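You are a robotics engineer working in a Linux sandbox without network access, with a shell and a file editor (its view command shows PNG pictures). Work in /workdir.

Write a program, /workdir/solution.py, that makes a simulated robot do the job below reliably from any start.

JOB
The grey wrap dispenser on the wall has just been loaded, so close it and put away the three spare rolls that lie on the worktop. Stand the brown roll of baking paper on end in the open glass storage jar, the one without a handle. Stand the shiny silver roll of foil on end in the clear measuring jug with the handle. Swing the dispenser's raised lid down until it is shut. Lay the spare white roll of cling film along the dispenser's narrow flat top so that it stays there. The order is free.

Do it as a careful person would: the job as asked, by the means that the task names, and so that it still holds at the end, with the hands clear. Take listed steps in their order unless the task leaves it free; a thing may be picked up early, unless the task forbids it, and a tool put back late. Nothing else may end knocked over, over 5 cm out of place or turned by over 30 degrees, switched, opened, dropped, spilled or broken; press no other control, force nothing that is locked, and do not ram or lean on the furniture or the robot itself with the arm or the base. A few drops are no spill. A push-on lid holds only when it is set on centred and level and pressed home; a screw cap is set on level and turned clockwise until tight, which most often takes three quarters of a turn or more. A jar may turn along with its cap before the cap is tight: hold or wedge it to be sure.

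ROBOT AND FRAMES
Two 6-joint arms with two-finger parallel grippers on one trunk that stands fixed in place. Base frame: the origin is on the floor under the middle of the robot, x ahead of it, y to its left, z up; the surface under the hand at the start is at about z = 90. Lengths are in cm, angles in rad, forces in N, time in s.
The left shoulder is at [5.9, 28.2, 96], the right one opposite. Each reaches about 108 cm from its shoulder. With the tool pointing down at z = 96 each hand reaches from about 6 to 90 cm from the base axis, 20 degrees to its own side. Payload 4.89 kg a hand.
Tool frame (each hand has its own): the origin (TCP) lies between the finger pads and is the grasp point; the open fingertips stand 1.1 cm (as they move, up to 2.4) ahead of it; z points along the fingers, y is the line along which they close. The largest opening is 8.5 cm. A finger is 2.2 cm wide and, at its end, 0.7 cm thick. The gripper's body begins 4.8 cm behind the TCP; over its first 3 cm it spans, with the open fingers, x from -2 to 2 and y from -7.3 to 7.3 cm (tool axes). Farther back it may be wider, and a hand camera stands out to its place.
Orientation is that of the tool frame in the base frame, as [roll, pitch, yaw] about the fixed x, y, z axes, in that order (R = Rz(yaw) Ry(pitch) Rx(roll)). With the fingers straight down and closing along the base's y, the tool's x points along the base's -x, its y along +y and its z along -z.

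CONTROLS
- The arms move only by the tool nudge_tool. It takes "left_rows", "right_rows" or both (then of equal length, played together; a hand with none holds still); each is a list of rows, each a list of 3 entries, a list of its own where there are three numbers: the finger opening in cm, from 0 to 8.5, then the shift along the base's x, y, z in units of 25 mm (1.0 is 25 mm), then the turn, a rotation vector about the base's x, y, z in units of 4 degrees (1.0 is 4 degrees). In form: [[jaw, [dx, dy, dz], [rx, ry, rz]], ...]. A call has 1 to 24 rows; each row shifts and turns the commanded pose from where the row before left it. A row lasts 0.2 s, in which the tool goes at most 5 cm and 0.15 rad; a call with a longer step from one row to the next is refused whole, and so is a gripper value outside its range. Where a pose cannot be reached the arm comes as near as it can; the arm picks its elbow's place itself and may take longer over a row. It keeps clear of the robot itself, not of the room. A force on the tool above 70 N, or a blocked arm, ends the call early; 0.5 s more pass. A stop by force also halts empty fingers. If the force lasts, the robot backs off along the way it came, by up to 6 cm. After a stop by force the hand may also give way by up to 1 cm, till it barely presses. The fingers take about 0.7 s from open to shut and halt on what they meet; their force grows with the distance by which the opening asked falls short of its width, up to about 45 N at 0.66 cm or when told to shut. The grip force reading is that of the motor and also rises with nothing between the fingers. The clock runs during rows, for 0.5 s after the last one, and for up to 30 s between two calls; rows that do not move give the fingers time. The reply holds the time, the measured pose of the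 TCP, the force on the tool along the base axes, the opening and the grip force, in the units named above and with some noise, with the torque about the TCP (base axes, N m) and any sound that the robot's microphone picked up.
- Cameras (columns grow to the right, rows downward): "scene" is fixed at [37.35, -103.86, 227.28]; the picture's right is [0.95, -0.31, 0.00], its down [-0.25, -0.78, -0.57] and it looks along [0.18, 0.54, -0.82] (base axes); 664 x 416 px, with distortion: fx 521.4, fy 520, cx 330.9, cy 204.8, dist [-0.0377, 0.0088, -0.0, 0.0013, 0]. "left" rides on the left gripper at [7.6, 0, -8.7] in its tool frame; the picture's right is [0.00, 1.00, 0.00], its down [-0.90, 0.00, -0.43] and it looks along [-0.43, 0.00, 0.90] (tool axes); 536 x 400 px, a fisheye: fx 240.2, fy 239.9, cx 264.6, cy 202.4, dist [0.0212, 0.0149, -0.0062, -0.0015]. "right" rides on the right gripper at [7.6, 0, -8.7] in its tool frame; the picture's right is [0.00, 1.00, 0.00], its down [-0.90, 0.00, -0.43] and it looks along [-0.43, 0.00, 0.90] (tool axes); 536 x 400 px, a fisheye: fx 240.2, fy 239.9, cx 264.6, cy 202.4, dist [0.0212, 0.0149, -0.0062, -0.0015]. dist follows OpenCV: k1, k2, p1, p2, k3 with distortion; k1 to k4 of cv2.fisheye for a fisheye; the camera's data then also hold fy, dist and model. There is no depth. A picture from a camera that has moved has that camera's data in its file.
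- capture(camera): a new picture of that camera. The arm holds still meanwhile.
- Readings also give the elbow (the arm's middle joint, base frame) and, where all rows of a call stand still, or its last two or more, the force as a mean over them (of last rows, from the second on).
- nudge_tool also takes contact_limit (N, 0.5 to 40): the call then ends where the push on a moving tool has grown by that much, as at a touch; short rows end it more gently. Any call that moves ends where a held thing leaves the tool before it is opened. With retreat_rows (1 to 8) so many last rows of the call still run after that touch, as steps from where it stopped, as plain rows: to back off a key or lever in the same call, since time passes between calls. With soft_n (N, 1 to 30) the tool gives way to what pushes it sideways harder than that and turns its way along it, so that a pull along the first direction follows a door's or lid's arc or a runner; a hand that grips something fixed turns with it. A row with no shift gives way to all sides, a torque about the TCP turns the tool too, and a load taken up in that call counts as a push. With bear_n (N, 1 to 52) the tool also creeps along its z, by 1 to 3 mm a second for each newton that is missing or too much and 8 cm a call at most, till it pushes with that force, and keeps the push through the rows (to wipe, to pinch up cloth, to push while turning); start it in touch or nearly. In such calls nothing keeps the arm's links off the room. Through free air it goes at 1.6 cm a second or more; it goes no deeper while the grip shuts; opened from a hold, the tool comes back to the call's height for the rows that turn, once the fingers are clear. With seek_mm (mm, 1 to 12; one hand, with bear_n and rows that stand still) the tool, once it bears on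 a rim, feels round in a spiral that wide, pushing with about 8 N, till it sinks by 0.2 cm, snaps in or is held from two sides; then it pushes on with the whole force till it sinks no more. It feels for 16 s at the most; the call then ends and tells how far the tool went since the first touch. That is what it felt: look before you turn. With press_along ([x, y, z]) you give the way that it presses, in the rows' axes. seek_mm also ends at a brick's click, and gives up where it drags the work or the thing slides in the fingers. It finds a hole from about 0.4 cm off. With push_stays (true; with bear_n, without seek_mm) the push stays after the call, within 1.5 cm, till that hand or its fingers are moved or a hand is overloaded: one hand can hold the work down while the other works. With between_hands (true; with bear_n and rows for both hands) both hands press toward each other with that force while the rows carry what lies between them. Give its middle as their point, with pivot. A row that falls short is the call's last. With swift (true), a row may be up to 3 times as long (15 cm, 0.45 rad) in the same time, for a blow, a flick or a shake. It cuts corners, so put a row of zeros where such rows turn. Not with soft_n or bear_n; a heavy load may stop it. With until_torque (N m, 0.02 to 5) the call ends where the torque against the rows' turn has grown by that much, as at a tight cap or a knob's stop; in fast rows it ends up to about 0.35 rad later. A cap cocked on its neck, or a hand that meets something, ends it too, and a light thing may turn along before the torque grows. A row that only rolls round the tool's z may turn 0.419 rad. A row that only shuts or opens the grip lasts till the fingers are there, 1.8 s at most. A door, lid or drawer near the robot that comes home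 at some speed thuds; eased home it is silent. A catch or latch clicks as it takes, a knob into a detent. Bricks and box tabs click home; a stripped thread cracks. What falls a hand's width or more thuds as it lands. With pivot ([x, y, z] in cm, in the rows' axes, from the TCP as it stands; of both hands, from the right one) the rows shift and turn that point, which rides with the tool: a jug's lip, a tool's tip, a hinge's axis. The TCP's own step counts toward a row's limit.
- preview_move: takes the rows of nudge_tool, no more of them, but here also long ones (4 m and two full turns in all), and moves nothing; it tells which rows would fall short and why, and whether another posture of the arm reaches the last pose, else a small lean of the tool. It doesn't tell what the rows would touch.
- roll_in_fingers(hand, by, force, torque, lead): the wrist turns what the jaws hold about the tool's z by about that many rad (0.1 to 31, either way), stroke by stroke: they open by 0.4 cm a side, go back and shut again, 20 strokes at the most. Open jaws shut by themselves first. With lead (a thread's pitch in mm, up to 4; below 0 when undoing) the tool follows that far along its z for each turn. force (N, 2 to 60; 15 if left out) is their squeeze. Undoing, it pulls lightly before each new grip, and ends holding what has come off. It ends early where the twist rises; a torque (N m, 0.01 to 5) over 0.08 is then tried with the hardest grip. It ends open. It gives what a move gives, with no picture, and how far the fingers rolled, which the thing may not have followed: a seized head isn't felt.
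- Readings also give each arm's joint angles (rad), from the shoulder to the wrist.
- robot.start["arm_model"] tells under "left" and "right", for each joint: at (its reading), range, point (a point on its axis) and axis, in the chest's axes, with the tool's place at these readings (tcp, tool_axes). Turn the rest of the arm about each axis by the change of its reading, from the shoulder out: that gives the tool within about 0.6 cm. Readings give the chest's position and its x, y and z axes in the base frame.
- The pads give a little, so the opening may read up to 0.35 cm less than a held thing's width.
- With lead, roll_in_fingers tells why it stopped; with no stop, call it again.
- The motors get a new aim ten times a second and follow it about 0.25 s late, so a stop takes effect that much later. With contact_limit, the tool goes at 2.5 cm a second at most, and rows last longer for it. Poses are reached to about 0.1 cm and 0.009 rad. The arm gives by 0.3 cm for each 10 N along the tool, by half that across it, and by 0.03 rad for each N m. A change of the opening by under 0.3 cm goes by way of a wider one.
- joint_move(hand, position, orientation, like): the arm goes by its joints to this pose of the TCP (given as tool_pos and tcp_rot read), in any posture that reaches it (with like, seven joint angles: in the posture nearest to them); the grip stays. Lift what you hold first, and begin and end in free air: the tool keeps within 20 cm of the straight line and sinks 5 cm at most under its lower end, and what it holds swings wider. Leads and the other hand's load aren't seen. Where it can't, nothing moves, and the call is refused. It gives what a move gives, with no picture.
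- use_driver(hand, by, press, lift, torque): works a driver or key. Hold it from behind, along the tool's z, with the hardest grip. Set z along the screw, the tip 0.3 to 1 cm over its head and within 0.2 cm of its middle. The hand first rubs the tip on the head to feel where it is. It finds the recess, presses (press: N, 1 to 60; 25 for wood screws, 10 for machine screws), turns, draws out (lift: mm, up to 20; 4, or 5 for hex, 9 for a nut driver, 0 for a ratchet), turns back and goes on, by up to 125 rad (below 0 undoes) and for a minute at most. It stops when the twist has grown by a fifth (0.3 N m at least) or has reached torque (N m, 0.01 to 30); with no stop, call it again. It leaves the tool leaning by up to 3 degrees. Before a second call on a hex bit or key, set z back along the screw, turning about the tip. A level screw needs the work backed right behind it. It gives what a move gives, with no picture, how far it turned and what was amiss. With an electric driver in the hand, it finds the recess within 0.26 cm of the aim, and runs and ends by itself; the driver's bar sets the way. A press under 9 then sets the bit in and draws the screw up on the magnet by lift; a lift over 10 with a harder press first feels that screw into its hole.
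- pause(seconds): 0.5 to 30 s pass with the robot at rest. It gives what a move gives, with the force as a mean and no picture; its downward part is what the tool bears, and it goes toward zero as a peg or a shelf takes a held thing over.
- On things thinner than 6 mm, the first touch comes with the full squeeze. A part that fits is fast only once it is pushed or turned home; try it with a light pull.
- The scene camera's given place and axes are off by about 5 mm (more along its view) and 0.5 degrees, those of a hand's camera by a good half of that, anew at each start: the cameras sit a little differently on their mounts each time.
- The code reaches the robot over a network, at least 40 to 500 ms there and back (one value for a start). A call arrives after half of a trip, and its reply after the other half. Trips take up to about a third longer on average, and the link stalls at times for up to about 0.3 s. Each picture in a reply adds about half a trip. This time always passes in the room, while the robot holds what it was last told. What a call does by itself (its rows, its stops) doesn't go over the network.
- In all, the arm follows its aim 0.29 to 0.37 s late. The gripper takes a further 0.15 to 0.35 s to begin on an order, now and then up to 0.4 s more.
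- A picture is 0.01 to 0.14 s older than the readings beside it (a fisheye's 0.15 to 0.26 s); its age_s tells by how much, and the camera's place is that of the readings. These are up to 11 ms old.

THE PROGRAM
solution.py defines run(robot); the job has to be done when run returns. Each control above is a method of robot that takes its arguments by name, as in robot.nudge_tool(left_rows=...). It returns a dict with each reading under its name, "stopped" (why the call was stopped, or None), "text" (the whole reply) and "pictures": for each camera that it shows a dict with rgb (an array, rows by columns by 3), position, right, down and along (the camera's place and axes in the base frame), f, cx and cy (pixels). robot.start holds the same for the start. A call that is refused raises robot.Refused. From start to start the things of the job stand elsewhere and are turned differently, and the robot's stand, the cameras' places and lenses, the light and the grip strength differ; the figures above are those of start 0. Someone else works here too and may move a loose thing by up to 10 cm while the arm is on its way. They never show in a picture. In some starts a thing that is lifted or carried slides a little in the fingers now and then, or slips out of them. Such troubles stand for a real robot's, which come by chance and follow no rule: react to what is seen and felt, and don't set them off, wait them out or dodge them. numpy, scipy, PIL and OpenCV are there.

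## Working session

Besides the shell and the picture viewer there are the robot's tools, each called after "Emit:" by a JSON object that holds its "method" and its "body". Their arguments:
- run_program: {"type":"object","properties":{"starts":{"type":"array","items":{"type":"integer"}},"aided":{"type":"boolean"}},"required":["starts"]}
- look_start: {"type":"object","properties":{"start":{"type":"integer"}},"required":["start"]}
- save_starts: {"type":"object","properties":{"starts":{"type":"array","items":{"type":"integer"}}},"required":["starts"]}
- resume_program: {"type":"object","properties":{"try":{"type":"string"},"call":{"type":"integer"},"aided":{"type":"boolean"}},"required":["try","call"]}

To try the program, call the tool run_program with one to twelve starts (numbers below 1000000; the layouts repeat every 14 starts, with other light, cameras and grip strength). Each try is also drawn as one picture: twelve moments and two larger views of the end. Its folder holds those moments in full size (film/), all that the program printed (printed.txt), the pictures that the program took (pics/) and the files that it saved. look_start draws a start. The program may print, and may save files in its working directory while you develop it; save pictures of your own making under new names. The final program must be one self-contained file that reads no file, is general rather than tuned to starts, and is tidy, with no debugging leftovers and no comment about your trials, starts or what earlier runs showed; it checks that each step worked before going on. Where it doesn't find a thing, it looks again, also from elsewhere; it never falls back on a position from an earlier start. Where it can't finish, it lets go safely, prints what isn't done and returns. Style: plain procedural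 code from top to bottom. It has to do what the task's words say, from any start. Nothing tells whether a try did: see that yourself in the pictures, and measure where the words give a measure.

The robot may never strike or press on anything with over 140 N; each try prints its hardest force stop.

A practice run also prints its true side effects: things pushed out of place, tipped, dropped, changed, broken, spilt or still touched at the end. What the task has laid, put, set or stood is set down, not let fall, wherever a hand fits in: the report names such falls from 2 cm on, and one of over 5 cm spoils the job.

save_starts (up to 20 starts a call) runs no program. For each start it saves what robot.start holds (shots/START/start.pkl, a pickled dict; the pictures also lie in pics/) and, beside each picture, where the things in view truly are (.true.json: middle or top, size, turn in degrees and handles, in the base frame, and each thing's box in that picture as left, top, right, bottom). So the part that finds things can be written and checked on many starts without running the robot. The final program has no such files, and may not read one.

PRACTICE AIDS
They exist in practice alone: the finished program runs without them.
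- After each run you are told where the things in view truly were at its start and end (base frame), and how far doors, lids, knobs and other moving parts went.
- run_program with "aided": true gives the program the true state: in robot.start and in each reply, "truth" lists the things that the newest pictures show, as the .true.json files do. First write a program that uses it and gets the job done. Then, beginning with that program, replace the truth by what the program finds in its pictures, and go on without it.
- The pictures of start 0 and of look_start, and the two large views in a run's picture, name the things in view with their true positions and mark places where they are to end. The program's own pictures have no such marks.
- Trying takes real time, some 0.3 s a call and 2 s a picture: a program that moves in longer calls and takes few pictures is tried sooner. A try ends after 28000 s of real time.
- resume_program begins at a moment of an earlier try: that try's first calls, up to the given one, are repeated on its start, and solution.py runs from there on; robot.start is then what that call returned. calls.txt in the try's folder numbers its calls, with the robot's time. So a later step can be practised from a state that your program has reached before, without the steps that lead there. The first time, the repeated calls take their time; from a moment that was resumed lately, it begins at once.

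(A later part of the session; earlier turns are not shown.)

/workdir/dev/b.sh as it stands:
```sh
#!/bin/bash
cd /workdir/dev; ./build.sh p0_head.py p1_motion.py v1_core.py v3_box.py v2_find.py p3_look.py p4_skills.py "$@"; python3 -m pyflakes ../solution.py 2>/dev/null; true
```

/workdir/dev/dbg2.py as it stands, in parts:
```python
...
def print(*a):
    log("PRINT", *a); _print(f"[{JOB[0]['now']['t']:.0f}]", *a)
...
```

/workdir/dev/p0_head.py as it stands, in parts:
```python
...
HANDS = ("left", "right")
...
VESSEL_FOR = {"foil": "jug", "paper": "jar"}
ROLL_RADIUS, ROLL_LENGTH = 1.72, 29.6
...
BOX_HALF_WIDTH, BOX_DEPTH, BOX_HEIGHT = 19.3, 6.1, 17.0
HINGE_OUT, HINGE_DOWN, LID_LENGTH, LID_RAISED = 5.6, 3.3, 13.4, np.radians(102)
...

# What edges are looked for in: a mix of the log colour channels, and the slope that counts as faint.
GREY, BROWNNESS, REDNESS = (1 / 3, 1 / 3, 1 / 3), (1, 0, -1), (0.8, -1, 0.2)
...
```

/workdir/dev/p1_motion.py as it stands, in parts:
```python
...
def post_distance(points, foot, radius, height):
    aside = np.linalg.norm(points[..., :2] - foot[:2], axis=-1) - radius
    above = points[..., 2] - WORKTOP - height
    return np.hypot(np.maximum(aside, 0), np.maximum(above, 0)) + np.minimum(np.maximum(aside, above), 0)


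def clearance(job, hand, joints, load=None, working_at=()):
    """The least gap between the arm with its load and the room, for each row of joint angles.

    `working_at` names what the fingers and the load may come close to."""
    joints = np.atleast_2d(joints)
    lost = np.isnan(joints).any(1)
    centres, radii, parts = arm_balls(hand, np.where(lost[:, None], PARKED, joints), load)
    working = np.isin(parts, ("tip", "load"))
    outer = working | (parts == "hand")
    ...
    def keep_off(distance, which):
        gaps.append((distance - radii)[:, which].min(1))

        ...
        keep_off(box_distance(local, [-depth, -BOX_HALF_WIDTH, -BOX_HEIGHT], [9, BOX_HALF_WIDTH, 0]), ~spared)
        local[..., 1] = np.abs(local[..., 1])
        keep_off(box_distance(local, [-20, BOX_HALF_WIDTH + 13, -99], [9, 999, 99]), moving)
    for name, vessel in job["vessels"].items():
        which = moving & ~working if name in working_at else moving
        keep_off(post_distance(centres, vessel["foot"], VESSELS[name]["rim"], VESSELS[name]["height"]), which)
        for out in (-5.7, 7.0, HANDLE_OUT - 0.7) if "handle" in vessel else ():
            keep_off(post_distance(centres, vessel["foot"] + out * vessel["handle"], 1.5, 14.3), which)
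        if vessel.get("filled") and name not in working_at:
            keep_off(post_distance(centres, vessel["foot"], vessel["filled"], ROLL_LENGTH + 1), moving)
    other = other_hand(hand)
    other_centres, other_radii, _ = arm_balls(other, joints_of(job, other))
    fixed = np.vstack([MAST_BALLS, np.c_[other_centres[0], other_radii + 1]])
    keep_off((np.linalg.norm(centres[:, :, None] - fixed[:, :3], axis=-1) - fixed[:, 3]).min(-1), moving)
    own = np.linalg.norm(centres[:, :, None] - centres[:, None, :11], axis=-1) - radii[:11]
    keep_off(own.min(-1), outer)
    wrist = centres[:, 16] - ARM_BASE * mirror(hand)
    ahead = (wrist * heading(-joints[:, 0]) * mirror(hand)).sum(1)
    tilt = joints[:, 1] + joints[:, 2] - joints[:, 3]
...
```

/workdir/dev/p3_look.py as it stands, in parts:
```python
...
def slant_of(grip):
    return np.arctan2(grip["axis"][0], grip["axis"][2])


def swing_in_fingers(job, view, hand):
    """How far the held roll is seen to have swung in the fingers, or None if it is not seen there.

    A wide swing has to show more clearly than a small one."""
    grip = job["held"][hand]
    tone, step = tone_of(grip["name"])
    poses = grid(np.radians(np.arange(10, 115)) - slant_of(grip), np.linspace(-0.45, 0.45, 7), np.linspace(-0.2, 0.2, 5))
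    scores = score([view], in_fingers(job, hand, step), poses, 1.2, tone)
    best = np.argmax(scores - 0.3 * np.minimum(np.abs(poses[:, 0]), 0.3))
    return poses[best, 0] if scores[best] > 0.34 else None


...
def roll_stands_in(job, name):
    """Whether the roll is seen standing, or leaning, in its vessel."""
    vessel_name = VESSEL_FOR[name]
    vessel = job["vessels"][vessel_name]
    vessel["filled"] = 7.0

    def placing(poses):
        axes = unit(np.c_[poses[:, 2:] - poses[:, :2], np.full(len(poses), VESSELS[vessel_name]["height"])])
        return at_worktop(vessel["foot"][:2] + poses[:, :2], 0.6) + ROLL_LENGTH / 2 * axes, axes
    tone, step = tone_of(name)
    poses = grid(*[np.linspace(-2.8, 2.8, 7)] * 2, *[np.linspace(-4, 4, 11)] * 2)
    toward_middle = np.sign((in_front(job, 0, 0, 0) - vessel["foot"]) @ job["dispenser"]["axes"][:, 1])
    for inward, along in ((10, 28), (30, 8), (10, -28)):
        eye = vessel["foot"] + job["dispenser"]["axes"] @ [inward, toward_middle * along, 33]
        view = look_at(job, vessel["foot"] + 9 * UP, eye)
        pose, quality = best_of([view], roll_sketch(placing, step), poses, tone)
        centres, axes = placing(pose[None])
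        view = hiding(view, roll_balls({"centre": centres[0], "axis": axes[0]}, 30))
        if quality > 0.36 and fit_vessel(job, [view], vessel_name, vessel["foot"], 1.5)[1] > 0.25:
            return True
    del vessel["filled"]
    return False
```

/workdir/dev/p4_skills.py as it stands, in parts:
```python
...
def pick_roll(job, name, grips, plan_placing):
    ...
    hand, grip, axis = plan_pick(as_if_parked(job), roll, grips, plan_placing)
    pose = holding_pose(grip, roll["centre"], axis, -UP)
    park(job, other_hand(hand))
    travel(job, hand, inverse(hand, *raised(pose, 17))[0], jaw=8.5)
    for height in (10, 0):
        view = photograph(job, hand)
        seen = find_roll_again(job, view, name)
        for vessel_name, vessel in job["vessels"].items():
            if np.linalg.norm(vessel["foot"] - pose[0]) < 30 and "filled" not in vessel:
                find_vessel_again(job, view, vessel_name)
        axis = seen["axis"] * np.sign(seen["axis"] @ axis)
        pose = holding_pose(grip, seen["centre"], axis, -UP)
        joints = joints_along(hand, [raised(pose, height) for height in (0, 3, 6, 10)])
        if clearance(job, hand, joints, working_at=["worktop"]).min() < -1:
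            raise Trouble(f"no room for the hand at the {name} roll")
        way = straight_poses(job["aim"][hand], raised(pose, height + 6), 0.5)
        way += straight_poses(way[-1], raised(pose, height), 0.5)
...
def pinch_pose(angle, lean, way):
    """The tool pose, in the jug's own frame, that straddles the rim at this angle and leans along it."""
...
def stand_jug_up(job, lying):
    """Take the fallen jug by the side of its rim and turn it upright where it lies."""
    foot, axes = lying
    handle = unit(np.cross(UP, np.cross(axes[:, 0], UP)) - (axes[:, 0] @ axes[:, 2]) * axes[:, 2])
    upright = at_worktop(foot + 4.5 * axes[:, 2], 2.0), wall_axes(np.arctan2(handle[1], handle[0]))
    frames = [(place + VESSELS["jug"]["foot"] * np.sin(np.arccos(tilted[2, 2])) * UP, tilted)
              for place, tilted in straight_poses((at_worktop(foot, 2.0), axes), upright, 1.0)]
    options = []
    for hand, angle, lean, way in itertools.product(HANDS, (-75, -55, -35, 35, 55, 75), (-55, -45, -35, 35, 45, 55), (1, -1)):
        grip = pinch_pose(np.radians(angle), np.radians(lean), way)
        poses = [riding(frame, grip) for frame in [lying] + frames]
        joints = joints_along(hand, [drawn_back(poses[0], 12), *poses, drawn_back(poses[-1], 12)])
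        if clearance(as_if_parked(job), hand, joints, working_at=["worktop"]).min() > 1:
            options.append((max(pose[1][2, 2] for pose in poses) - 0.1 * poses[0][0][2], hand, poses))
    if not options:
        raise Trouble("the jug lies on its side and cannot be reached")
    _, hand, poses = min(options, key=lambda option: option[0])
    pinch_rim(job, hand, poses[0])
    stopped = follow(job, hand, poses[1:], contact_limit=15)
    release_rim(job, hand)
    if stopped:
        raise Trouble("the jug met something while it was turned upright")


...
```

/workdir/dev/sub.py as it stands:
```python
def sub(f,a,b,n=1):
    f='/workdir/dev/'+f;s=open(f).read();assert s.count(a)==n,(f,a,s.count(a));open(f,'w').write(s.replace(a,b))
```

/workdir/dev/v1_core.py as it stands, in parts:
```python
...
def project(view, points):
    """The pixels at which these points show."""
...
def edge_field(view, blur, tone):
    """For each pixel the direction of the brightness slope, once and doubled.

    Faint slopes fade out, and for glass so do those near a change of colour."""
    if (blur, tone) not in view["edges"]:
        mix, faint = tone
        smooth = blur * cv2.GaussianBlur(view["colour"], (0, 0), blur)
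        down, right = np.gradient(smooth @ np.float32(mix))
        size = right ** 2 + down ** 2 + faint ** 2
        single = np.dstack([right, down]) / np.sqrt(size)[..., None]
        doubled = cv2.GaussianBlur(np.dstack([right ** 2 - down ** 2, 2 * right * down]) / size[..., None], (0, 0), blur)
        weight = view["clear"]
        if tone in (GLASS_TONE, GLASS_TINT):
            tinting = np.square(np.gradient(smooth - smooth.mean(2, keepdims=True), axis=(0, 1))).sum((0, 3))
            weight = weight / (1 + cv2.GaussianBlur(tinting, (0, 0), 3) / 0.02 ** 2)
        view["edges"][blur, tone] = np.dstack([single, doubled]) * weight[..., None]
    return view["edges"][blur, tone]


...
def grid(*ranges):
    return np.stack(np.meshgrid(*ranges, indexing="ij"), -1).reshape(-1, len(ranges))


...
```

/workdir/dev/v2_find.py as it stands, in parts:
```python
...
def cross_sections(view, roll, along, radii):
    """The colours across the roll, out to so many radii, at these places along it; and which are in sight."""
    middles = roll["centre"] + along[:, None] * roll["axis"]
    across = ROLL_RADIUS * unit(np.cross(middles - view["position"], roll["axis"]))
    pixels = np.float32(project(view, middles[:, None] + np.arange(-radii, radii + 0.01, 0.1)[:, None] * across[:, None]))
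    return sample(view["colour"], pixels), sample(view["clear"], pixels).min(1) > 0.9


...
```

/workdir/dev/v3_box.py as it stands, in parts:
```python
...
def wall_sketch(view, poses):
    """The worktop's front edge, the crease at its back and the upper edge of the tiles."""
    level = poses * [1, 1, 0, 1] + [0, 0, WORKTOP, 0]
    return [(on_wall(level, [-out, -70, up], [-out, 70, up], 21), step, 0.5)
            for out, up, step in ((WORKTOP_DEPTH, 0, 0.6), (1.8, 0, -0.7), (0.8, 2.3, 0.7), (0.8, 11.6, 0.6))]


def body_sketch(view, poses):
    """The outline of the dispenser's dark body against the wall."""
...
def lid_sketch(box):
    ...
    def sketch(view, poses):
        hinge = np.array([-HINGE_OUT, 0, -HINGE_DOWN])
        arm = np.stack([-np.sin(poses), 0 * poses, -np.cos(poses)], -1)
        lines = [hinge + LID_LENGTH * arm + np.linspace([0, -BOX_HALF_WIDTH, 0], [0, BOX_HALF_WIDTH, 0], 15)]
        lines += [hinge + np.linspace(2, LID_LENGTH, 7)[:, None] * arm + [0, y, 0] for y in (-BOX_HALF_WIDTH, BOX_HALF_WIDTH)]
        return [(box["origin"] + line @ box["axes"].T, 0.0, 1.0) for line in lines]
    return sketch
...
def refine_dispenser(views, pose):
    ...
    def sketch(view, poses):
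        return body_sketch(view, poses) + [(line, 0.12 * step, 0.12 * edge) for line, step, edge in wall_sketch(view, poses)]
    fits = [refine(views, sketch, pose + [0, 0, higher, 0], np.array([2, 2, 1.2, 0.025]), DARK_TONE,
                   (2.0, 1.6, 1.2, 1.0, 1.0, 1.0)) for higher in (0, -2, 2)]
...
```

```bash
cd /workdir/dev; python3 - <<'E'
from sub import sub
sub('p1_motion.py','''        if vessel.get("filled") and name not in working_at:
            keep_off(post_distance(centres, vessel["foot"], vessel["filled"], ROLL_LENGTH + 1), moving)
''','''        if name not in working_at and not is_empty(job, name):
            keep_off(post_distance(centres, vessel["foot"], 7.0, ROLL_LENGTH + 1), moving)
''')
sub('p1_motion.py','''def clearance(job, hand''','''def is_empty(job, vessel_name):
    """Whether the roll that belongs in this vessel is known to be elsewhere."""
    elsewhere = list(job["rolls"]) + [grip["name"] for grip in job["held"].values()]
    return vessel_name in map(VESSEL_FOR.get, elsewhere)


def clearance(job, hand''')
sub('p4_skills.py','and "filled" not in vessel:','and is_empty(job, vessel_name):')
sub('p3_look.py','''    vessel["filled"] = 7.0

''','''
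''')
sub('p3_look.py','''    del vessel["filled"]
''','')
sub('v1_core.py','''        doubled = cv2.GaussianBlur(np.dstack([right ** 2 - down ** 2, 2 * right * down]) / size[..., None], (0, 0), blur)
''','''        doubled = np.dstack([right ** 2 - down ** 2, 2 * right * down]) / size[..., None]
        doubled = cv2.GaussianBlur(doubled, (0, 0), blur)
''')
sub('v3_box.py','''        lines = [hinge + LID_LENGTH * arm + np.linspace([0, -BOX_HALF_WIDTH, 0], [0, BOX_HALF_WIDTH, 0], 15)]
        lines += [hinge + np.linspace(2, LID_LENGTH, 7)[:, None] * arm + [0, y, 0] for y in (-BOX_HALF_WIDTH, BOX_HALF_WIDTH)]
''','''        ends = np.array([[0, -BOX_HALF_WIDTH, 0], [0, BOX_HALF_WIDTH, 0]])
        lines = [hinge + LID_LENGTH * arm + np.linspace(*ends, 15)]
        lines += [hinge + np.linspace(2, LID_LENGTH, 7)[:, None] * arm + end for end in ends]
''')
sub('v3_box.py','''        return body_sketch(view, poses) + [(line, 0.12 * step, 0.12 * edge) for line, step, edge in wall_sketch(view, poses)]
''','''        wall = [(lines, 0.12 * step, 0.12 * edge) for lines, step, edge in wall_sketch(view, poses)]
        return body_sketch(view, poses) + wall
''')
sub('v2_find.py','''    pixels = np.float32(project(view, middles[:, None] + np.arange(-radii, radii + 0.01, 0.1)[:, None] * across[:, None]))
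''','''    points = middles[:, None] + np.arange(-radii, radii + 0.01, 0.1)[:, None] * across[:, None]
    pixels = np.float32(project(view, points))
''')
sub('p3_look.py','''    poses = grid(np.radians(np.arange(10, 115)) - slant_of(grip), np.linspace(-0.45, 0.45, 7), np.linspace(-0.2, 0.2, 5))
''','''    swings = np.radians(np.arange(10, 115)) - slant_of(grip)
    poses = grid(swings, np.linspace(-0.45, 0.45, 7), np.linspace(-0.2, 0.2, 5))
''')
sub('p4_skills.py','''    for hand, angle, lean, way in itertools.product(HANDS, (-75, -55, -35, 35, 55, 75), (-55, -45, -35, 35, 45, 55), (1, -1)):
        grip = pinch_pose(np.radians(angle), np.radians(lean), way)
''','''    angles, leans = np.radians([[-75, -55, -35, 35, 55, 75], [-55, -45, -35, 35, 45, 55]])
    for hand, angle, lean, way in itertools.product(HANDS, angles, leans, (1, -1)):
        grip = pinch_pose(angle, lean, way)
''')
sub('p0_head.py','''# What edges are looked for in: a mix of the log colour channels, and the slope that counts as faint.''','''# Tones, in which edges are looked for: a mix of the log colour channels and the slope that counts as faint.''')
E
grep -n filled p*.py v*.py | grep -v -E "^(p2|vt)"; ./b.sh; python3 -c "
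import ast;s=open('/workdir/solution.py').read();ast.parse(s);print(max(map(len,s.splitlines())))"; cp ../solution.py good_v2.py
```

```text
1580 ../solution.py
120
```

Emit:
{"method": "run_program", "body": {"starts": [300,301,302,303,304,305,306,307,308,309,310,311]}}

```text
start 300: the program ran to its end; ended at 305 s after 119 calls; force stops 0; side effects: none; picture: runs/041_start300/film.png
truly, at the start (base frame, cm): new baking paper roll middle [41.0, 28.0, 91.7], turned -176.0 degrees; glass storage jar middle [42.1, 46.5, 98.2], turned -154.0 degrees; new kitchen foil roll middle [45.0, 7.0, 91.7], turned -178.0 degrees; measuring jug middle [42.6, -2.4, 97.2], turned 1.0 degrees; dispenser lid middle [83.2, 20.8, 130.3], turned to 101.7 degrees (shut 0.0, open 102.0); new cling film roll middle [61.0, 18.0, 91.7], turned 0.0 degrees; dispenser top top [91.9, 20.8, 132.0], turned -90.0 degrees; tomato middle [63.0, -31.0, 93.1], turned -90.0 degrees; side plate middle [62.0, -32.0, 91.0], turned -70.0 degrees; cherry tomato middle [61.0, -11.8, 92.2], turned -90.0 degrees; cereal bowl middle [61.0, -10.0, 93.4], turned -90.0 degrees; cherry tomato middle [59.4, -9.1, 92.2], turned -10.0 degrees; cherry tomato middle [62.6, -9.1, 92.2], turned -50.0 degrees; mug middle [68.5, -47.0, 94.7], turned 10.0 degrees; apple middle [77.5, -20.0, 93.3], turned -90.0 degrees
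truly, at the end (base frame, cm): new baking paper roll middle [42.4, 46.4, 105.3], turned 150.0 degrees; glass storage jar middle [42.1, 46.5, 98.2], turned -154.0 degrees; new kitchen foil roll middle [40.8, -1.9, 105.2], turned -164.0 degrees; measuring jug middle [42.6, -2.4, 97.2], turned 1.0 degrees; dispenser lid middle [89.1, 20.8, 122.2], turned to -0.0 degrees (shut 0.0, open 102.0); new cling film roll middle [92.8, 20.3, 133.7], turned 179.0 degrees; dispenser top top [91.9, 20.8, 132.0], turned -90.0 degrees
truly, parts that move: dispenser lid turns from 0 (shut) to 102 (open) degrees: 101.7 at the start, 0 to 101.7 on the way, -0 at the end; lunch box catch turns from 0 (shut) to 90 (open) degrees: 0 at the start, 0 to 0 on the way, 0 at the end; foil flap turns from 0 (shut) to 60 (open) degrees: -0 at the start, -0 to -0 on the way, -0 at the end; film clip's sprung half turns from -6 (shut) to 28 (open) degrees: -2.4 at the start, -2.4 to -2.4 on the way, -2.4 at the end; film clip's sprung half turns from -6 (shut) to 28 (open) degrees: -2.4 at the start, -2.4 to -2.4 on the way, -2.4 at the end; film clip's sprung half turns from -6 (shut) to 28 (open) degrees: -2.4 at the start, -2.4 to -2.4 on the way, -2.4 at the end

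start 301: the program ran to its end; ended at 288 s after 122 calls; force stops 0; side effects: none; picture: runs/041_start301/film.png
truly, at the start (base frame, cm): new baking paper roll middle [51.0, 3.0, 91.7], turned -176.0 degrees; glass storage jar middle [37.4, 14.8, 98.2], turned -22.0 degrees; new kitchen foil roll middle [55.0, -18.0, 91.7], turned -178.0 degrees; measuring jug middle [45.7, -40.4, 97.2], turned -151.0 degrees; dispenser lid middle [93.2, -4.3, 130.3], turned to 101.7 degrees (shut 0.0, open 102.0); new cling film roll middle [71.0, -7.0, 91.7], turned 0.0 degrees; dispenser top top [101.9, -4.3, 132.0], turned -90.0 degrees; bread roll middle [69.0, 27.0, 92.3]; lid middle [69.0, 45.0, 95.9], turned -84.0 degrees; food box middle [69.0, 45.0, 93.0], turned -84.0 degrees
truly, at the end (base frame, cm): new baking paper roll middle [37.5, 15.0, 105.3], turned 90.0 degrees; glass storage jar middle [37.4, 14.8, 98.2], turned -22.0 degrees; new kitchen foil roll middle [46.8, -39.7, 105.2], turned -149.0 degrees; measuring jug middle [45.7, -40.4, 97.2], turned -151.0 degrees; dispenser lid middle [99.1, -4.3, 122.2], turned to -0.0 degrees (shut 0.0, open 102.0); new cling film roll middle [103.3, -7.8, 133.8], turned 0.0 degrees; dispenser top top [101.9, -4.3, 132.0], turned -90.0 degrees
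truly, parts that move: dispenser lid turns from 0 (shut) to 102 (open) degrees: 101.7 at the start, 0 to 101.7 on the way, -0 at the end; foil flap turns from 0 (shut) to 60 (open) degrees: -0 at the start, -0 to -0 on the way, -0 at the end; film clip's sprung half turns from -6 (shut) to 28 (open) degrees: -2.4 at the start, -2.4 to -2.4 on the way, -2.4 at the end; film clip's sprung half turns from -6 (shut) to 28 (open) degrees: -2.4 at the start, -2.4 to -2.4 on the way, -2.4 at the end; film clip's sprung half turns from -6 (shut) to 28 (open) degrees: -2.4 at the start, -2.4 to -2.4 on the way, -2.4 at the end; top right kitchen unit drawer slides from 0 (shut) to 575 (open) mm: 0 at the start, 0 to 0 on the way, 0 at the end; second right kitchen unit drawer slides from 0 (shut) to 575 (open) mm: 0 at the start, 0 to 0 on the way, 0 at the end

start 302: the program ran to its end; ended at 277 s after 126 calls; force stops 0; side effects: none; picture: runs/041_start302/film.png
truly, at the start (base frame, cm): new baking paper roll middle [41.0, 43.0, 91.7], turned -176.0 degrees; glass storage jar middle [43.9, 53.0, 98.2], turned 175.0 degrees; new kitchen foil roll middle [45.0, 22.0, 91.7], turned -178.0 degrees; measuring jug middle [36.7, 5.0, 97.2], turned 149.0 degrees; dispenser lid middle [83.2, 35.8, 130.3], turned to 101.7 degrees (shut 0.0, open 102.0); new cling film roll middle [61.0, 33.0, 91.7], turned 0.0 degrees; dispenser top top [91.9, 35.8, 132.0], turned -90.0 degrees; mug middle [68.5, -32.0, 94.7], turned 10.0 degrees; tomato middle [63.0, -16.0, 93.1], turned -90.0 degrees; side plate middle [62.0, -17.0, 91.0], turned -70.0 degrees; kitchen scale middle [61.0, -48.0, 90.9], turned -93.0 degrees; kitchen scale tare button middle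 [52.1, -53.0, 91.9], slid to -0.0 (shut 0.0, open 0.2)
truly, at the end (base frame, cm): new baking paper roll middle [44.2, 52.7, 105.3], turned 147.0 degrees; glass storage jar middle [43.9, 53.0, 98.2], turned 175.0 degrees; new kitchen foil roll middle [38.3, 4.6, 105.2], turned -147.0 degrees; measuring jug middle [36.7, 5.0, 97.2], turned 149.0 degrees; dispenser lid middle [89.1, 35.8, 122.2], turned to -0.0 degrees (shut 0.0, open 102.0); new cling film roll middle [92.7, 35.7, 133.7], turned 0.0 degrees; dispenser top top [91.9, 35.8, 132.0], turned -90.0 degrees
truly, parts that move: dispenser lid turns from 0 (shut) to 102 (open) degrees: 101.7 at the start, 0 to 101.7 on the way, -0 at the end; kitchen scale tare button slides from 0 (shut) to 2 (open) mm: -0 at the start, -0 to -0 on the way, -0 at the end; foil flap turns from 0 (shut) to 60 (open) degrees: -0 at the start, -0 to -0 on the way, -0 at the end; film clip's sprung half turns from -6 (shut) to 28 (open) degrees: -2.4 at the start, -2.4 to -2.4 on the way, -2.4 at the end; film clip's sprung half turns from -6 (shut) to 28 (open) degrees: -2.4 at the start, -2.4 to -2.4 on the way, -2.4 at the end; film clip's sprung half turns from -6 (shut) to 28 (open) degrees: -2.4 at the start, -2.4 to -2.4 on the way, -2.4 at the end; top right kitchen unit drawer slides from 0 (shut) to 575 (open) mm: 0 at the start, 0 to 0 on the way, 0 at the end; second right kitchen unit drawer slides from 0 (shut) to 575 (open) mm: 0 at the start, 0 to 0 on the way, 0 at the end

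start 303: the program ran to its end; ended at 321 s after 119 calls; force stops 0; side effects: none; picture: runs/041_start303/film.png
truly, at the start (base frame, cm): new baking paper roll middle [46.0, 48.0, 91.7], turned -176.0 degrees; glass storage jar middle [49.7, 69.7, 98.2], turned -45.0 degrees; new kitchen foil roll middle [50.0, 27.0, 91.7], turned -178.0 degrees; measuring jug middle [40.6, 12.2, 97.2], turned -108.0 degrees; dispenser lid middle [88.2, 40.8, 130.3], turned to 101.7 degrees (shut 0.0, open 102.0); new cling film roll middle [66.0, 38.0, 91.7], turned 0.0 degrees; dispenser top top [96.9, 40.8, 132.0], turned -90.0 degrees; mug middle [73.5, -27.0, 94.7], turned 10.0 degrees; kitchen scale tare button middle [57.1, -48.0, 91.9], slid to -0.0 (shut 0.0, open 0.2); kitchen scale middle [66.0, -43.0, 90.9], turned -93.0 degrees; tomato middle [68.0, -11.0, 93.1], turned -90.0 degrees; side plate middle [67.0, -12.0, 91.0], turned -70.0 degrees
truly, at the end (base frame, cm): new baking paper roll middle [50.0, 69.7, 105.3], turned 150.0 degrees; glass storage jar middle [49.7, 69.7, 98.2], turned -45.0 degrees; new kitchen foil roll middle [40.6, 13.8, 105.2], turned -150.0 degrees; measuring jug middle [40.6, 12.2, 97.2], turned -108.0 degrees; dispenser lid middle [94.1, 40.8, 122.2], turned to -0.0 degrees (shut 0.0, open 102.0); new cling film roll middle [98.3, 40.6, 133.8], turned 0.0 degrees; dispenser top top [96.9, 40.8, 132.0], turned -90.0 degrees
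truly, parts that move: dispenser lid turns from 0 (shut) to 102 (open) degrees: 101.7 at the start, 0 to 101.7 on the way, -0 at the end; kitchen scale tare button slides from 0 (shut) to 2 (open) mm: -0 at the start, -0 to -0 on the way, -0 at the end; foil flap turns from 0 (shut) to 60 (open) degrees: -0 at the start, -0 to -0 on the way, -0 at the end; film clip's sprung half turns from -6 (shut) to 28 (open) degrees: -2.4 at the start, -2.4 to -2.4 on the way, -2.4 at the end; film clip's sprung half turns from -6 (shut) to 28 (open) degrees: -2.4 at the start, -2.4 to -2.4 on the way, -2.4 at the end; film clip's sprung half turns from -6 (shut) to 28 (open) degrees: -2.4 at the start, -2.4 to -2.4 on the way, -2.4 at the end; top right kitchen unit drawer slides from 0 (shut) to 575 (open) mm: 0 at the start, 0 to 0 on the way, 0 at the end; second right kitchen unit drawer slides from 0 (shut) to 575 (open) mm: 0 at the start, 0 to 0 on the way, 0 at the end

start 304: the program ran to its end; ended at 281 s after 117 calls; force stops 0; side effects: none; picture: runs/041_start304/film.png
truly, at the start (base frame, cm): new baking paper roll middle [41.0, 59.4, 91.7], turned -131.0 degrees; glass storage jar middle [17.5, 85.6, 98.2], turned 134.0 degrees; new kitchen foil roll middle [58.7, 47.4, 91.7], turned -133.0 degrees; measuring jug middle [66.5, 19.4, 97.2], turned -24.0 degrees; dispenser lid middle [76.0, 84.1, 130.3], turned to 101.7 degrees (shut 0.0, open 102.0); new cling film roll middle [62.2, 66.5, 91.7], turned 45.0 degrees; dispenser top top [82.1, 90.3, 132.0], turned -45.0 degrees
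truly, at the end (base frame, cm): new baking paper roll middle [17.1, 85.5, 105.3], turned -164.0 degrees; glass storage jar middle [17.5, 85.6, 98.2], turned 134.0 degrees; new kitchen foil roll middle [65.3, 20.1, 105.2], turned -120.0 degrees; measuring jug middle [66.5, 19.4, 97.2], turned -24.0 degrees; dispenser lid middle [80.2, 88.3, 122.2], turned to -0.0 degrees (shut 0.0, open 102.0); new cling film roll middle [83.5, 90.9, 133.8], turned 45.0 degrees; dispenser top top [82.1, 90.3, 132.0], turned -45.0 degrees
truly, parts that move: dispenser lid turns from 0 (shut) to 102 (open) degrees: 101.7 at the start, 0 to 101.7 on the way, -0 at the end; foil flap turns from 0 (shut) to 60 (open) degrees: -0 at the start, -0 to -0 on the way, -0 at the end; film clip's sprung half turns from -6 (shut) to 28 (open) degrees: -2.4 at the start, -2.4 to -2.4 on the way, -2.4 at the end; film clip's sprung half turns from -6 (shut) to 28 (open) degrees: -2.4 at the start, -2.4 to -2.4 on the way, -2.4 at the end; film clip's sprung half turns from -6 (shut) to 28 (open) degrees: -2.4 at the start, -2.4 to -2.4 on the way, -2.4 at the end; top right kitchen unit drawer slides from 0 (shut) to 575 (open) mm: 0 at the start, 0 to 0 on the way, 0 at the end; second right kitchen unit drawer slides from 0 (shut) to 575 (open) mm: 0 at the start, 0 to 0 on the way, 0 at the end; lunch box catch turns from 0 (shut) to 90 (open) degrees: 0 at the start, 0 to 0 on the way, 0 at the end

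start 305: the program ran to its end; ended at 568 s after 197 calls; force stops 0; side effects: jug was pushed out of place; picture: runs/041_start305/film.png
truly, at the start (base frame, cm): new baking paper roll middle [41.0, 23.0, 91.7], turned -176.0 degrees; glass storage jar middle [31.6, 49.1, 98.2], turned 70.0 degrees; new kitchen foil roll middle [45.0, 2.0, 91.7], turned -180.0 degrees; measuring jug middle [46.3, -9.8, 94.8], turned 140.0 degrees; dispenser lid middle [83.2, 15.8, 130.3], turned to 101.7 degrees (shut 0.0, open 102.0); new cling film roll middle [61.0, 13.0, 91.7], turned 0.0 degrees; dispenser top top [91.9, 15.8, 132.0], turned -90.0 degrees; tomato middle [63.0, -36.0, 93.1], turned -90.0 degrees; cereal bowl middle [61.1, -15.0, 93.4], turned -91.0 degrees; cherry tomato middle [61.1, -16.9, 92.2], turned -91.0 degrees; cherry tomato middle [59.5, -14.1, 92.2], turned -11.0 degrees; side plate middle [62.0, -37.0, 91.0], turned -70.0 degrees; cherry tomato middle [62.7, -14.1, 92.2], turned -51.0 degrees; apple middle [77.5, -25.0, 93.3], turned -90.0 degrees; mug middle [68.5, -52.0, 94.7], turned 10.0 degrees; lemon middle [78.0, -12.0, 92.8], turned -65.0 degrees
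truly, at the end (base frame, cm): new baking paper roll middle [31.7, 48.7, 105.3], turned 162.0 degrees; glass storage jar middle [31.6, 49.1, 98.2], turned 70.0 degrees; new kitchen foil roll middle [45.1, -12.2, 105.2], turned -141.0 degrees; measuring jug middle [43.5, -11.2, 97.2], turned 146.0 degrees; dispenser lid middle [89.1, 15.8, 122.2], turned to -0.0 degrees (shut 0.0, open 102.0); new cling film roll middle [93.3, 16.5, 133.8], turned 0.0 degrees; dispenser top top [91.9, 15.8, 132.0], turned -90.0 degrees
truly, parts that move: dispenser lid turns from 0 (shut) to 102 (open) degrees: 101.7 at the start, -0 to 101.7 on the way, -0 at the end; foil flap turns from 0 (shut) to 60 (open) degrees: -0 at the start, -0 to -0 on the way, -0 at the end; lunch box catch turns from 0 (shut) to 90 (open) degrees: 0 at the start, 0 to 0 on the way, 0 at the end; lunch box lid turns from 0 (shut) to 105 (open) degrees: -0 at the start, -0 to -0 on the way, -0 at the end; film clip's sprung half turns from -6 (shut) to 28 (open) degrees: -2.4 at the start, -2.4 to -2.4 on the way, -2.4 at the end; film clip's sprung half turns from -6 (shut) to 28 (open) degrees: -2.4 at the start, -2.4 to -2.4 on the way, -2.4 at the end; film clip's sprung half turns from -6 (shut) to 28 (open) degrees: -2.4 at the start, -2.4 to -2.4 on the way, -2.4 at the end; top right kitchen unit drawer slides from 0 (shut) to 575 (open) mm: 0 at the start, 0 to 0 on the way, 0 at the end

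start 306: the program ran to its end; ended at 279 s after 119 calls; force stops 0; side effects: none; picture: runs/041_start306/film.png
truly, at the start (base frame, cm): new baking paper roll middle [46.0, 48.0, 91.7], turned -176.0 degrees; glass storage jar middle [41.8, 74.5, 98.2], turned -11.0 degrees; new kitchen foil roll middle [50.0, 27.0, 91.7], turned -178.0 degrees; measuring jug middle [36.8, -5.7, 97.2], turned 36.0 degrees; dispenser lid middle [88.2, 40.8, 130.3], turned to 101.7 degrees (shut 0.0, open 102.0); new cling film roll middle [66.0, 38.0, 91.7], turned 0.0 degrees; dispenser top top [96.9, 40.8, 132.0], turned -90.0 degrees; mug middle [73.5, -27.0, 94.7], turned 10.0 degrees; kitchen scale tare button middle [57.1, -48.0, 91.9], slid to -0.0 (shut 0.0, open 0.2); kitchen scale middle [66.0, -43.0, 90.9], turned -93.0 degrees; tomato middle [68.0, -11.0, 93.1], turned -90.0 degrees; side plate middle [67.0, -12.0, 91.0], turned -70.0 degrees
truly, at the end (base frame, cm): new baking paper roll middle [41.7, 74.9, 105.3], turned 168.0 degrees; glass storage jar middle [41.8, 74.5, 98.2], turned -11.0 degrees; new kitchen foil roll middle [35.6, -6.7, 105.2], turned -164.0 degrees; measuring jug middle [36.8, -5.7, 97.2], turned 36.0 degrees; dispenser lid middle [94.1, 40.8, 122.2], turned to -0.0 degrees (shut 0.0, open 102.0); new cling film roll middle [97.8, 41.1, 133.7], turned 7.0 degrees; dispenser top top [96.9, 40.8, 132.0], turned -90.0 degrees
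truly, parts that move: dispenser lid turns from 0 (shut) to 102 (open) degrees: 101.7 at the start, 0 to 101.7 on the way, -0 at the end; kitchen scale tare button slides from 0 (shut) to 2 (open) mm: -0 at the start, -0 to -0 on the way, -0 at the end; foil flap turns from 0 (shut) to 60 (open) degrees: -0 at the start, -0 to -0 on the way, -0 at the end; film clip's sprung half turns from -6 (shut) to 28 (open) degrees: -2.4 at the start, -2.4 to -2.4 on the way, -2.4 at the end; film clip's sprung half turns from -6 (shut) to 28 (open) degrees: -2.4 at the start, -2.4 to -2.4 on the way, -2.4 at the end; film clip's sprung half turns from -6 (shut) to 28 (open) degrees: -2.4 at the start, -2.4 to -2.4 on the way, -2.4 at the end; lunch box catch turns from 0 (shut) to 90 (open) degrees: 0 at the start, 0 to 0 on the way, 0 at the end; lunch box lid turns from 0 (shut) to 105 (open) degrees: -0 at the start, -0 to -0 on the way, -0 at the end

start 307: the program ran to its end; ended at 297 s after 118 calls; force stops 0; side effects: none; picture: runs/041_start307/film.png
truly, at the start (base frame, cm): new baking paper roll middle [51.0, -27.0, 91.7], turned -176.0 degrees; glass storage jar middle [51.6, 9.9, 98.2], turned -128.0 degrees; new kitchen foil roll middle [55.0, -48.0, 91.7], turned -178.0 degrees; measuring jug middle [47.1, -79.6, 97.2], turned 143.0 degrees; dispenser lid middle [93.2, -34.3, 130.3], turned to 101.7 degrees (shut 0.0, open 102.0); new cling film roll middle [71.0, -37.0, 91.7], turned 0.0 degrees; dispenser top top [101.9, -34.3, 132.0], turned -90.0 degrees; lid middle [69.0, 15.0, 95.9], turned -84.0 degrees; food box middle [69.0, 15.0, 93.0], turned -84.0 degrees; sponge middle [72.0, 41.0, 91.6]; lunch box catch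 middle [80.3, 18.3, 94.4], turned to 0.0 degrees (shut 0.0, open 90.0)
truly, at the end (base frame, cm): new baking paper roll middle [51.5, 10.3, 105.3], turned 17.0 degrees; glass storage jar middle [51.6, 9.9, 98.2], turned -128.0 degrees; new kitchen foil roll middle [48.3, -80.8, 105.2], turned -154.0 degrees; measuring jug middle [47.1, -79.6, 97.2], turned 143.0 degrees; dispenser lid middle [99.1, -34.3, 122.2], turned to -0.0 degrees (shut 0.0, open 102.0); new cling film roll middle [103.3, -34.6, 133.8], turned 0.0 degrees; dispenser top top [101.9, -34.3, 132.0], turned -90.0 degrees
truly, parts that move: dispenser lid turns from 0 (shut) to 102 (open) degrees: 101.7 at the start, 0 to 101.7 on the way, -0 at the end; lunch box catch turns from 0 (shut) to 90 (open) degrees: 0 at the start, 0 to 0 on the way, 0 at the end; foil flap turns from 0 (shut) to 60 (open) degrees: -0 at the start, -0 to -0 on the way, -0 at the end; film clip's sprung half turns from -6 (shut) to 28 (open) degrees: -2.4 at the start, -2.4 to -2.4 on the way, -2.4 at the end; film clip's sprung half turns from -6 (shut) to 28 (open) degrees: -2.4 at the start, -2.4 to -2.4 on the way, -2.4 at the end; film clip's sprung half turns from -6 (shut) to 28 (open) degrees: -2.4 at the start, -2.4 to -2.4 on the way, -2.4 at the end; top right kitchen unit drawer slides from 0 (shut) to 575 (open) mm: 0 at the start, 0 to 0 on the way, 0 at the end; second right kitchen unit drawer slides from 0 (shut) to 575 (open) mm: 0 at the start, 0 to 0 on the way, 0 at the end

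start 308: the program ran to its end; ended at 273 s after 119 calls; force stops 0; side effects: none; picture: runs/041_start308/film.png
truly, at the start (base frame, cm): new baking paper roll middle [41.0, -27.0, 91.7], turned -176.0 degrees; glass storage jar middle [34.4, -8.7, 98.2], turned -93.0 degrees; new kitchen foil roll middle [45.0, -48.0, 91.7], turned -178.0 degrees; measuring jug middle [38.4, -58.7, 97.2], turned 7.0 degrees; dispenser lid middle [83.2, -34.3, 130.3], turned to 101.7 degrees (shut 0.0, open 102.0); new cling film roll middle [61.0, -37.0, 91.7], turned 0.0 degrees; dispenser top top [91.9, -34.3, 132.0], turned -90.0 degrees; lid middle [59.0, 15.0, 95.9], turned -84.0 degrees; food box middle [59.0, 15.0, 93.0], turned -84.0 degrees; sponge middle [62.0, 41.0, 91.6]; lunch box catch middle [70.3, 18.3, 94.4], turned to 0.0 degrees (shut 0.0, open 90.0); lunch box lid middle [77.7, 18.0, 96.7], turned to -0.0 degrees (shut 0.0, open 105.0); lunch box middle [78.0, 18.0, 92.1], turned -92.0 degrees; washing-up liquid middle [85.0, 43.0, 101.2], turned -85.0 degrees; bread roll middle [59.0, -3.0, 92.3]
truly, at the end (base frame, cm): new baking paper roll middle [34.6, -8.7, 105.3], turned 150.0 degrees; glass storage jar middle [34.4, -8.7, 98.2], turned -93.0 degrees; new kitchen foil roll middle [37.4, -58.8, 105.2], turned -163.0 degrees; measuring jug middle [38.4, -58.7, 97.2], turned 7.0 degrees; dispenser lid middle [89.1, -34.3, 122.2], turned to -0.0 degrees (shut 0.0, open 102.0); new cling film roll middle [93.3, -34.7, 133.8], turned 0.0 degrees; dispenser top top [91.9, -34.3, 132.0], turned -90.0 degrees
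truly, parts that move: dispenser lid turns from 0 (shut) to 102 (open) degrees: 101.7 at the start, 0 to 101.7 on the way, -0 at the end; lunch box catch turns from 0 (shut) to 90 (open) degrees: 0 at the start, 0 to 0 on the way, 0 at the end; lunch box lid turns from 0 (shut) to 105 (open) degrees: -0 at the start, -0 to -0 on the way, -0 at the end; foil flap turns from 0 (shut) to 60 (open) degrees: -0 at the start, -0 to -0 on the way, -0 at the end; film clip's sprung half turns from -6 (shut) to 28 (open) degrees: -2.4 at the start, -2.4 to -2.4 on the way, -2.4 at the end; top right kitchen unit drawer slides from 0 (shut) to 575 (open) mm: 0 at the start, 0 to 0 on the way, 0 at the end; second right kitchen unit drawer slides from 0 (shut) to 575 (open) mm: 0 at the start, 0 to 0 on the way, 0 at the end; top left kitchen unit drawer slides from 0 (shut) to 575 (open) mm: 0 at the start, 0 to 0 on the way, 0 at the end

start 309: the program ran to its end; ended at 271 s after 120 calls; force stops 0; side effects: none; picture: runs/041_start309/film.png
truly, at the start (base frame, cm): new baking paper roll middle [46.0, -22.0, 91.7], turned -176.0 degrees; glass storage jar middle [36.1, -6.2, 98.2], turned 148.0 degrees; new kitchen foil roll middle [50.0, -43.0, 91.7], turned -178.0 degrees; measuring jug middle [36.1, -72.7, 97.2], turned 95.0 degrees; dispenser lid middle [88.2, -29.3, 130.3], turned to 101.7 degrees (shut 0.0, open 102.0); new cling film roll middle [66.0, -32.0, 91.7], turned 0.0 degrees; dispenser top top [96.9, -29.3, 132.0], turned -90.0 degrees; lid middle [64.0, 20.0, 95.9], turned -84.0 degrees; food box middle [64.0, 20.0, 93.0], turned -84.0 degrees; lunch box catch middle [75.3, 23.3, 94.4], turned to 0.0 degrees (shut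 0.0, open 90.0); sponge middle [67.0, 46.0, 91.6]; lunch box lid middle [82.7, 23.0, 96.7], turned to -0.0 degrees (shut 0.0, open 105.0); bread roll middle [64.0, 2.0, 92.3]
truly, at the end (base frame, cm): new baking paper roll middle [36.4, -6.1, 105.3], turned 150.0 degrees; glass storage jar middle [36.1, -6.2, 98.2], turned 148.0 degrees; new kitchen foil roll middle [36.7, -73.9, 105.2], turned 166.0 degrees; measuring jug middle [36.1, -72.7, 97.2], turned 95.0 degrees; dispenser lid middle [94.1, -29.3, 122.2], turned to -0.0 degrees (shut 0.0, open 102.0); new cling film roll middle [98.3, -29.5, 133.8], turned 0.0 degrees; dispenser top top [96.9, -29.3, 132.0], turned -90.0 degrees
truly, parts that move: dispenser lid turns from 0 (shut) to 102 (open) degrees: 101.7 at the start, 0 to 101.7 on the way, -0 at the end; lunch box catch turns from 0 (shut) to 90 (open) degrees: 0 at the start, 0 to 0 on the way, 0 at the end; lunch box lid turns from 0 (shut) to 105 (open) degrees: -0 at the start, -0 to -0 on the way, -0 at the end; foil flap turns from 0 (shut) to 60 (open) degrees: -0 at the start, -0 to -0 on the way, -0 at the end; film clip's sprung half turns from -6 (shut) to 28 (open) degrees: -2.4 at the start, -2.4 to -2.4 on the way, -2.4 at the end; film clip's sprung half turns from -6 (shut) to 28 (open) degrees: -2.4 at the start, -2.4 to -2.4 on the way, -2.4 at the end; film clip's sprung half turns from -6 (shut) to 28 (open) degrees: -2.4 at the start, -2.4 to -2.4 on the way, -2.4 at the end; top right kitchen unit drawer slides from 0 (shut) to 575 (open) mm: 0 at the start, 0 to 0 on the way, 0 at the end

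start 310: the program ran to its end; ended at 280 s after 119 calls; force stops 0; side effects: none; picture: runs/041_start310/film.png
truly, at the start (base frame, cm): new baking paper roll middle [41.0, 23.0, 91.7], turned -176.0 degrees; glass storage jar middle [40.0, 50.1, 98.2], turned -74.0 degrees; new kitchen foil roll middle [45.0, 2.0, 91.7], turned -178.0 degrees; measuring jug middle [29.5, -14.4, 97.2], turned 64.0 degrees; dispenser lid middle [83.2, 15.8, 130.3], turned to 101.7 degrees (shut 0.0, open 102.0); new cling film roll middle [61.0, 13.0, 91.7], turned 0.0 degrees; dispenser top top [91.9, 15.8, 132.0], turned -90.0 degrees; tomato middle [63.0, -36.0, 93.1], turned -90.0 degrees; cereal bowl middle [61.0, -15.0, 93.4], turned -90.0 degrees; cherry tomato middle [61.0, -16.8, 92.2], turned -90.0 degrees; cherry tomato middle [59.4, -14.1, 92.2], turned -10.0 degrees; side plate middle [62.0, -37.0, 91.0], turned -70.0 degrees; cherry tomato middle [62.6, -14.1, 92.2], turned -50.0 degrees; apple middle [77.5, -25.0, 93.3], turned -90.0 degrees; mug middle [68.5, -52.0, 94.7], turned 10.0 degrees; lemon middle [78.0, -12.0, 92.8], turned -65.0 degrees
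truly, at the end (base frame, cm): new baking paper roll middle [40.1, 50.4, 105.3], turned 166.0 degrees; glass storage jar middle [40.0, 50.1, 98.2], turned -74.0 degrees; new kitchen foil roll middle [28.6, -15.8, 105.2], turned -165.0 degrees; measuring jug middle [29.5, -14.4, 97.2], turned 64.0 degrees; dispenser lid middle [89.1, 15.8, 122.2], turned to -0.0 degrees (shut 0.0, open 102.0); new cling film roll middle [93.3, 15.2, 133.8], turned 0.0 degrees; dispenser top top [91.9, 15.8, 132.0], turned -90.0 degrees
truly, parts that move: dispenser lid turns from 0 (shut) to 102 (open) degrees: 101.7 at the start, 0 to 101.7 on the way, -0 at the end; foil flap turns from 0 (shut) to 60 (open) degrees: -0 at the start, -0 to -0 on the way, -0 at the end; film clip's sprung half turns from -6 (shut) to 28 (open) degrees: -2.4 at the start, -2.4 to -2.4 on the way, -2.4 at the end; film clip's sprung half turns from -6 (shut) to 28 (open) degrees: -2.4 at the start, -2.4 to -2.4 on the way, -2.4 at the end; film clip's sprung half turns from -6 (shut) to 28 (open) degrees: -2.4 at the start, -2.4 to -2.4 on the way, -2.4 at the end; lunch box catch turns from 0 (shut) to 90 (open) degrees: 0 at the start, 0 to 0 on the way, 0 at the end; lunch box lid turns from 0 (shut) to 105 (open) degrees: -0 at the start, -0 to -0 on the way, -0 at the end

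start 311: the program ran to its end; ended at 408 s after 186 calls; force stops 3, the hardest at 70 N; side effects: none; picture: runs/041_start311/film.png
truly, at the start (base frame, cm): new baking paper roll middle [46.0, 58.0, 91.7], turned -176.0 degrees; glass storage jar middle [34.6, 74.0, 98.2], turned 137.0 degrees; new kitchen foil roll middle [50.0, 37.0, 91.7], turned -178.0 degrees; measuring jug middle [35.2, 19.1, 97.5], turned 0.0 degrees; dispenser lid middle [88.2, 50.7, 130.3], turned to 101.7 degrees (shut 0.0, open 102.0); new cling film roll middle [66.0, 48.0, 91.7], turned 0.0 degrees; dispenser top top [96.9, 50.7, 132.0], turned -90.0 degrees; cherry tomato middle [64.4, 20.9, 92.2], turned -10.0 degrees; top right kitchen unit drawer middle [57.1, 40.4, 77.7], slid to 0.0 (shut 0.0, open 57.5); cereal bowl middle [66.0, 20.0, 93.4], turned -90.0 degrees; kitchen scale middle [66.0, -33.0, 90.9], turned -93.0 degrees; cherry tomato middle [66.0, 18.1, 92.2], turned -90.0 degrees; cherry tomato middle [67.6, 20.9, 92.2], turned -50.0 degrees; dial middle [64.0, -52.0, 94.8], turned to 0.0 degrees (shut 0.0, open 355.0); kitchen timer middle [64.0, -52.0, 91.7], turned -105.0 degrees; mug middle [73.5, -17.0, 94.7], turned 10.0 degrees
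truly, at the end (base frame, cm): new baking paper roll middle [34.8, 74.1, 105.3], turned 179.0 degrees; glass storage jar middle [34.6, 74.0, 98.2], turned 137.0 degrees; new kitchen foil roll middle [34.4, 18.5, 105.2], turned -138.0 degrees; measuring jug middle [35.5, 18.6, 97.2], turned -10.0 degrees; dispenser lid middle [94.1, 50.7, 122.2], turned to -0.0 degrees (shut 0.0, open 102.0); new cling film roll middle [98.3, 50.8, 133.8], turned 0.0 degrees; dispenser top top [96.9, 50.7, 132.0], turned -90.0 degrees
truly, parts that move: dispenser lid turns from 0 (shut) to 102 (open) degrees: 101.7 at the start, 0 to 101.7 on the way, -0 at the end; top right kitchen unit drawer slides from 0 (shut) to 575 (open) mm: 0 at the start, 0 to 0 on the way, 0 at the end; dial turns from 0 (shut) to 355 (open) degrees: 0 at the start, 0 to 0 on the way, 0 at the end; second right kitchen unit drawer slides from 0 (shut) to 575 (open) mm: 0 at the start, 0 to 0 on the way, 0 at the end; foil flap turns from 0 (shut) to 60 (open) degrees: -0 at the start, -0 to -0 on the way, -0 at the end; film clip's sprung half turns from -6 (shut) to 28 (open) degrees: -2.4 at the start, -2.4 to -2.4 on the way, -2.4 at the end; film clip's sprung half turns from -6 (shut) to 28 (open) degrees: -2.4 at the start, -2.4 to -2.4 on the way, -2.4 at the end; film clip's sprung half turns from -6 (shut) to 28 (open) degrees: -2.4 at the start, -2.4 to -2.4 on the way, -2.4 at the end
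```

```bash
cd /workdir; ls runs | grep '^041'; cmp solution.py dev/good_v2.py && echo same; wc -l solution.py; grep -n -i -E "open\(|imwrite|pickle|truth|debug|dbg|start [0-9]|trial" solution.py
```

```text
041_start300
041_start301
041_start302
041_start303
041_start304
041_start305
041_start306
041_start307
041_start308
041_start309
041_start310
041_start311
same
1580 solution.py
```

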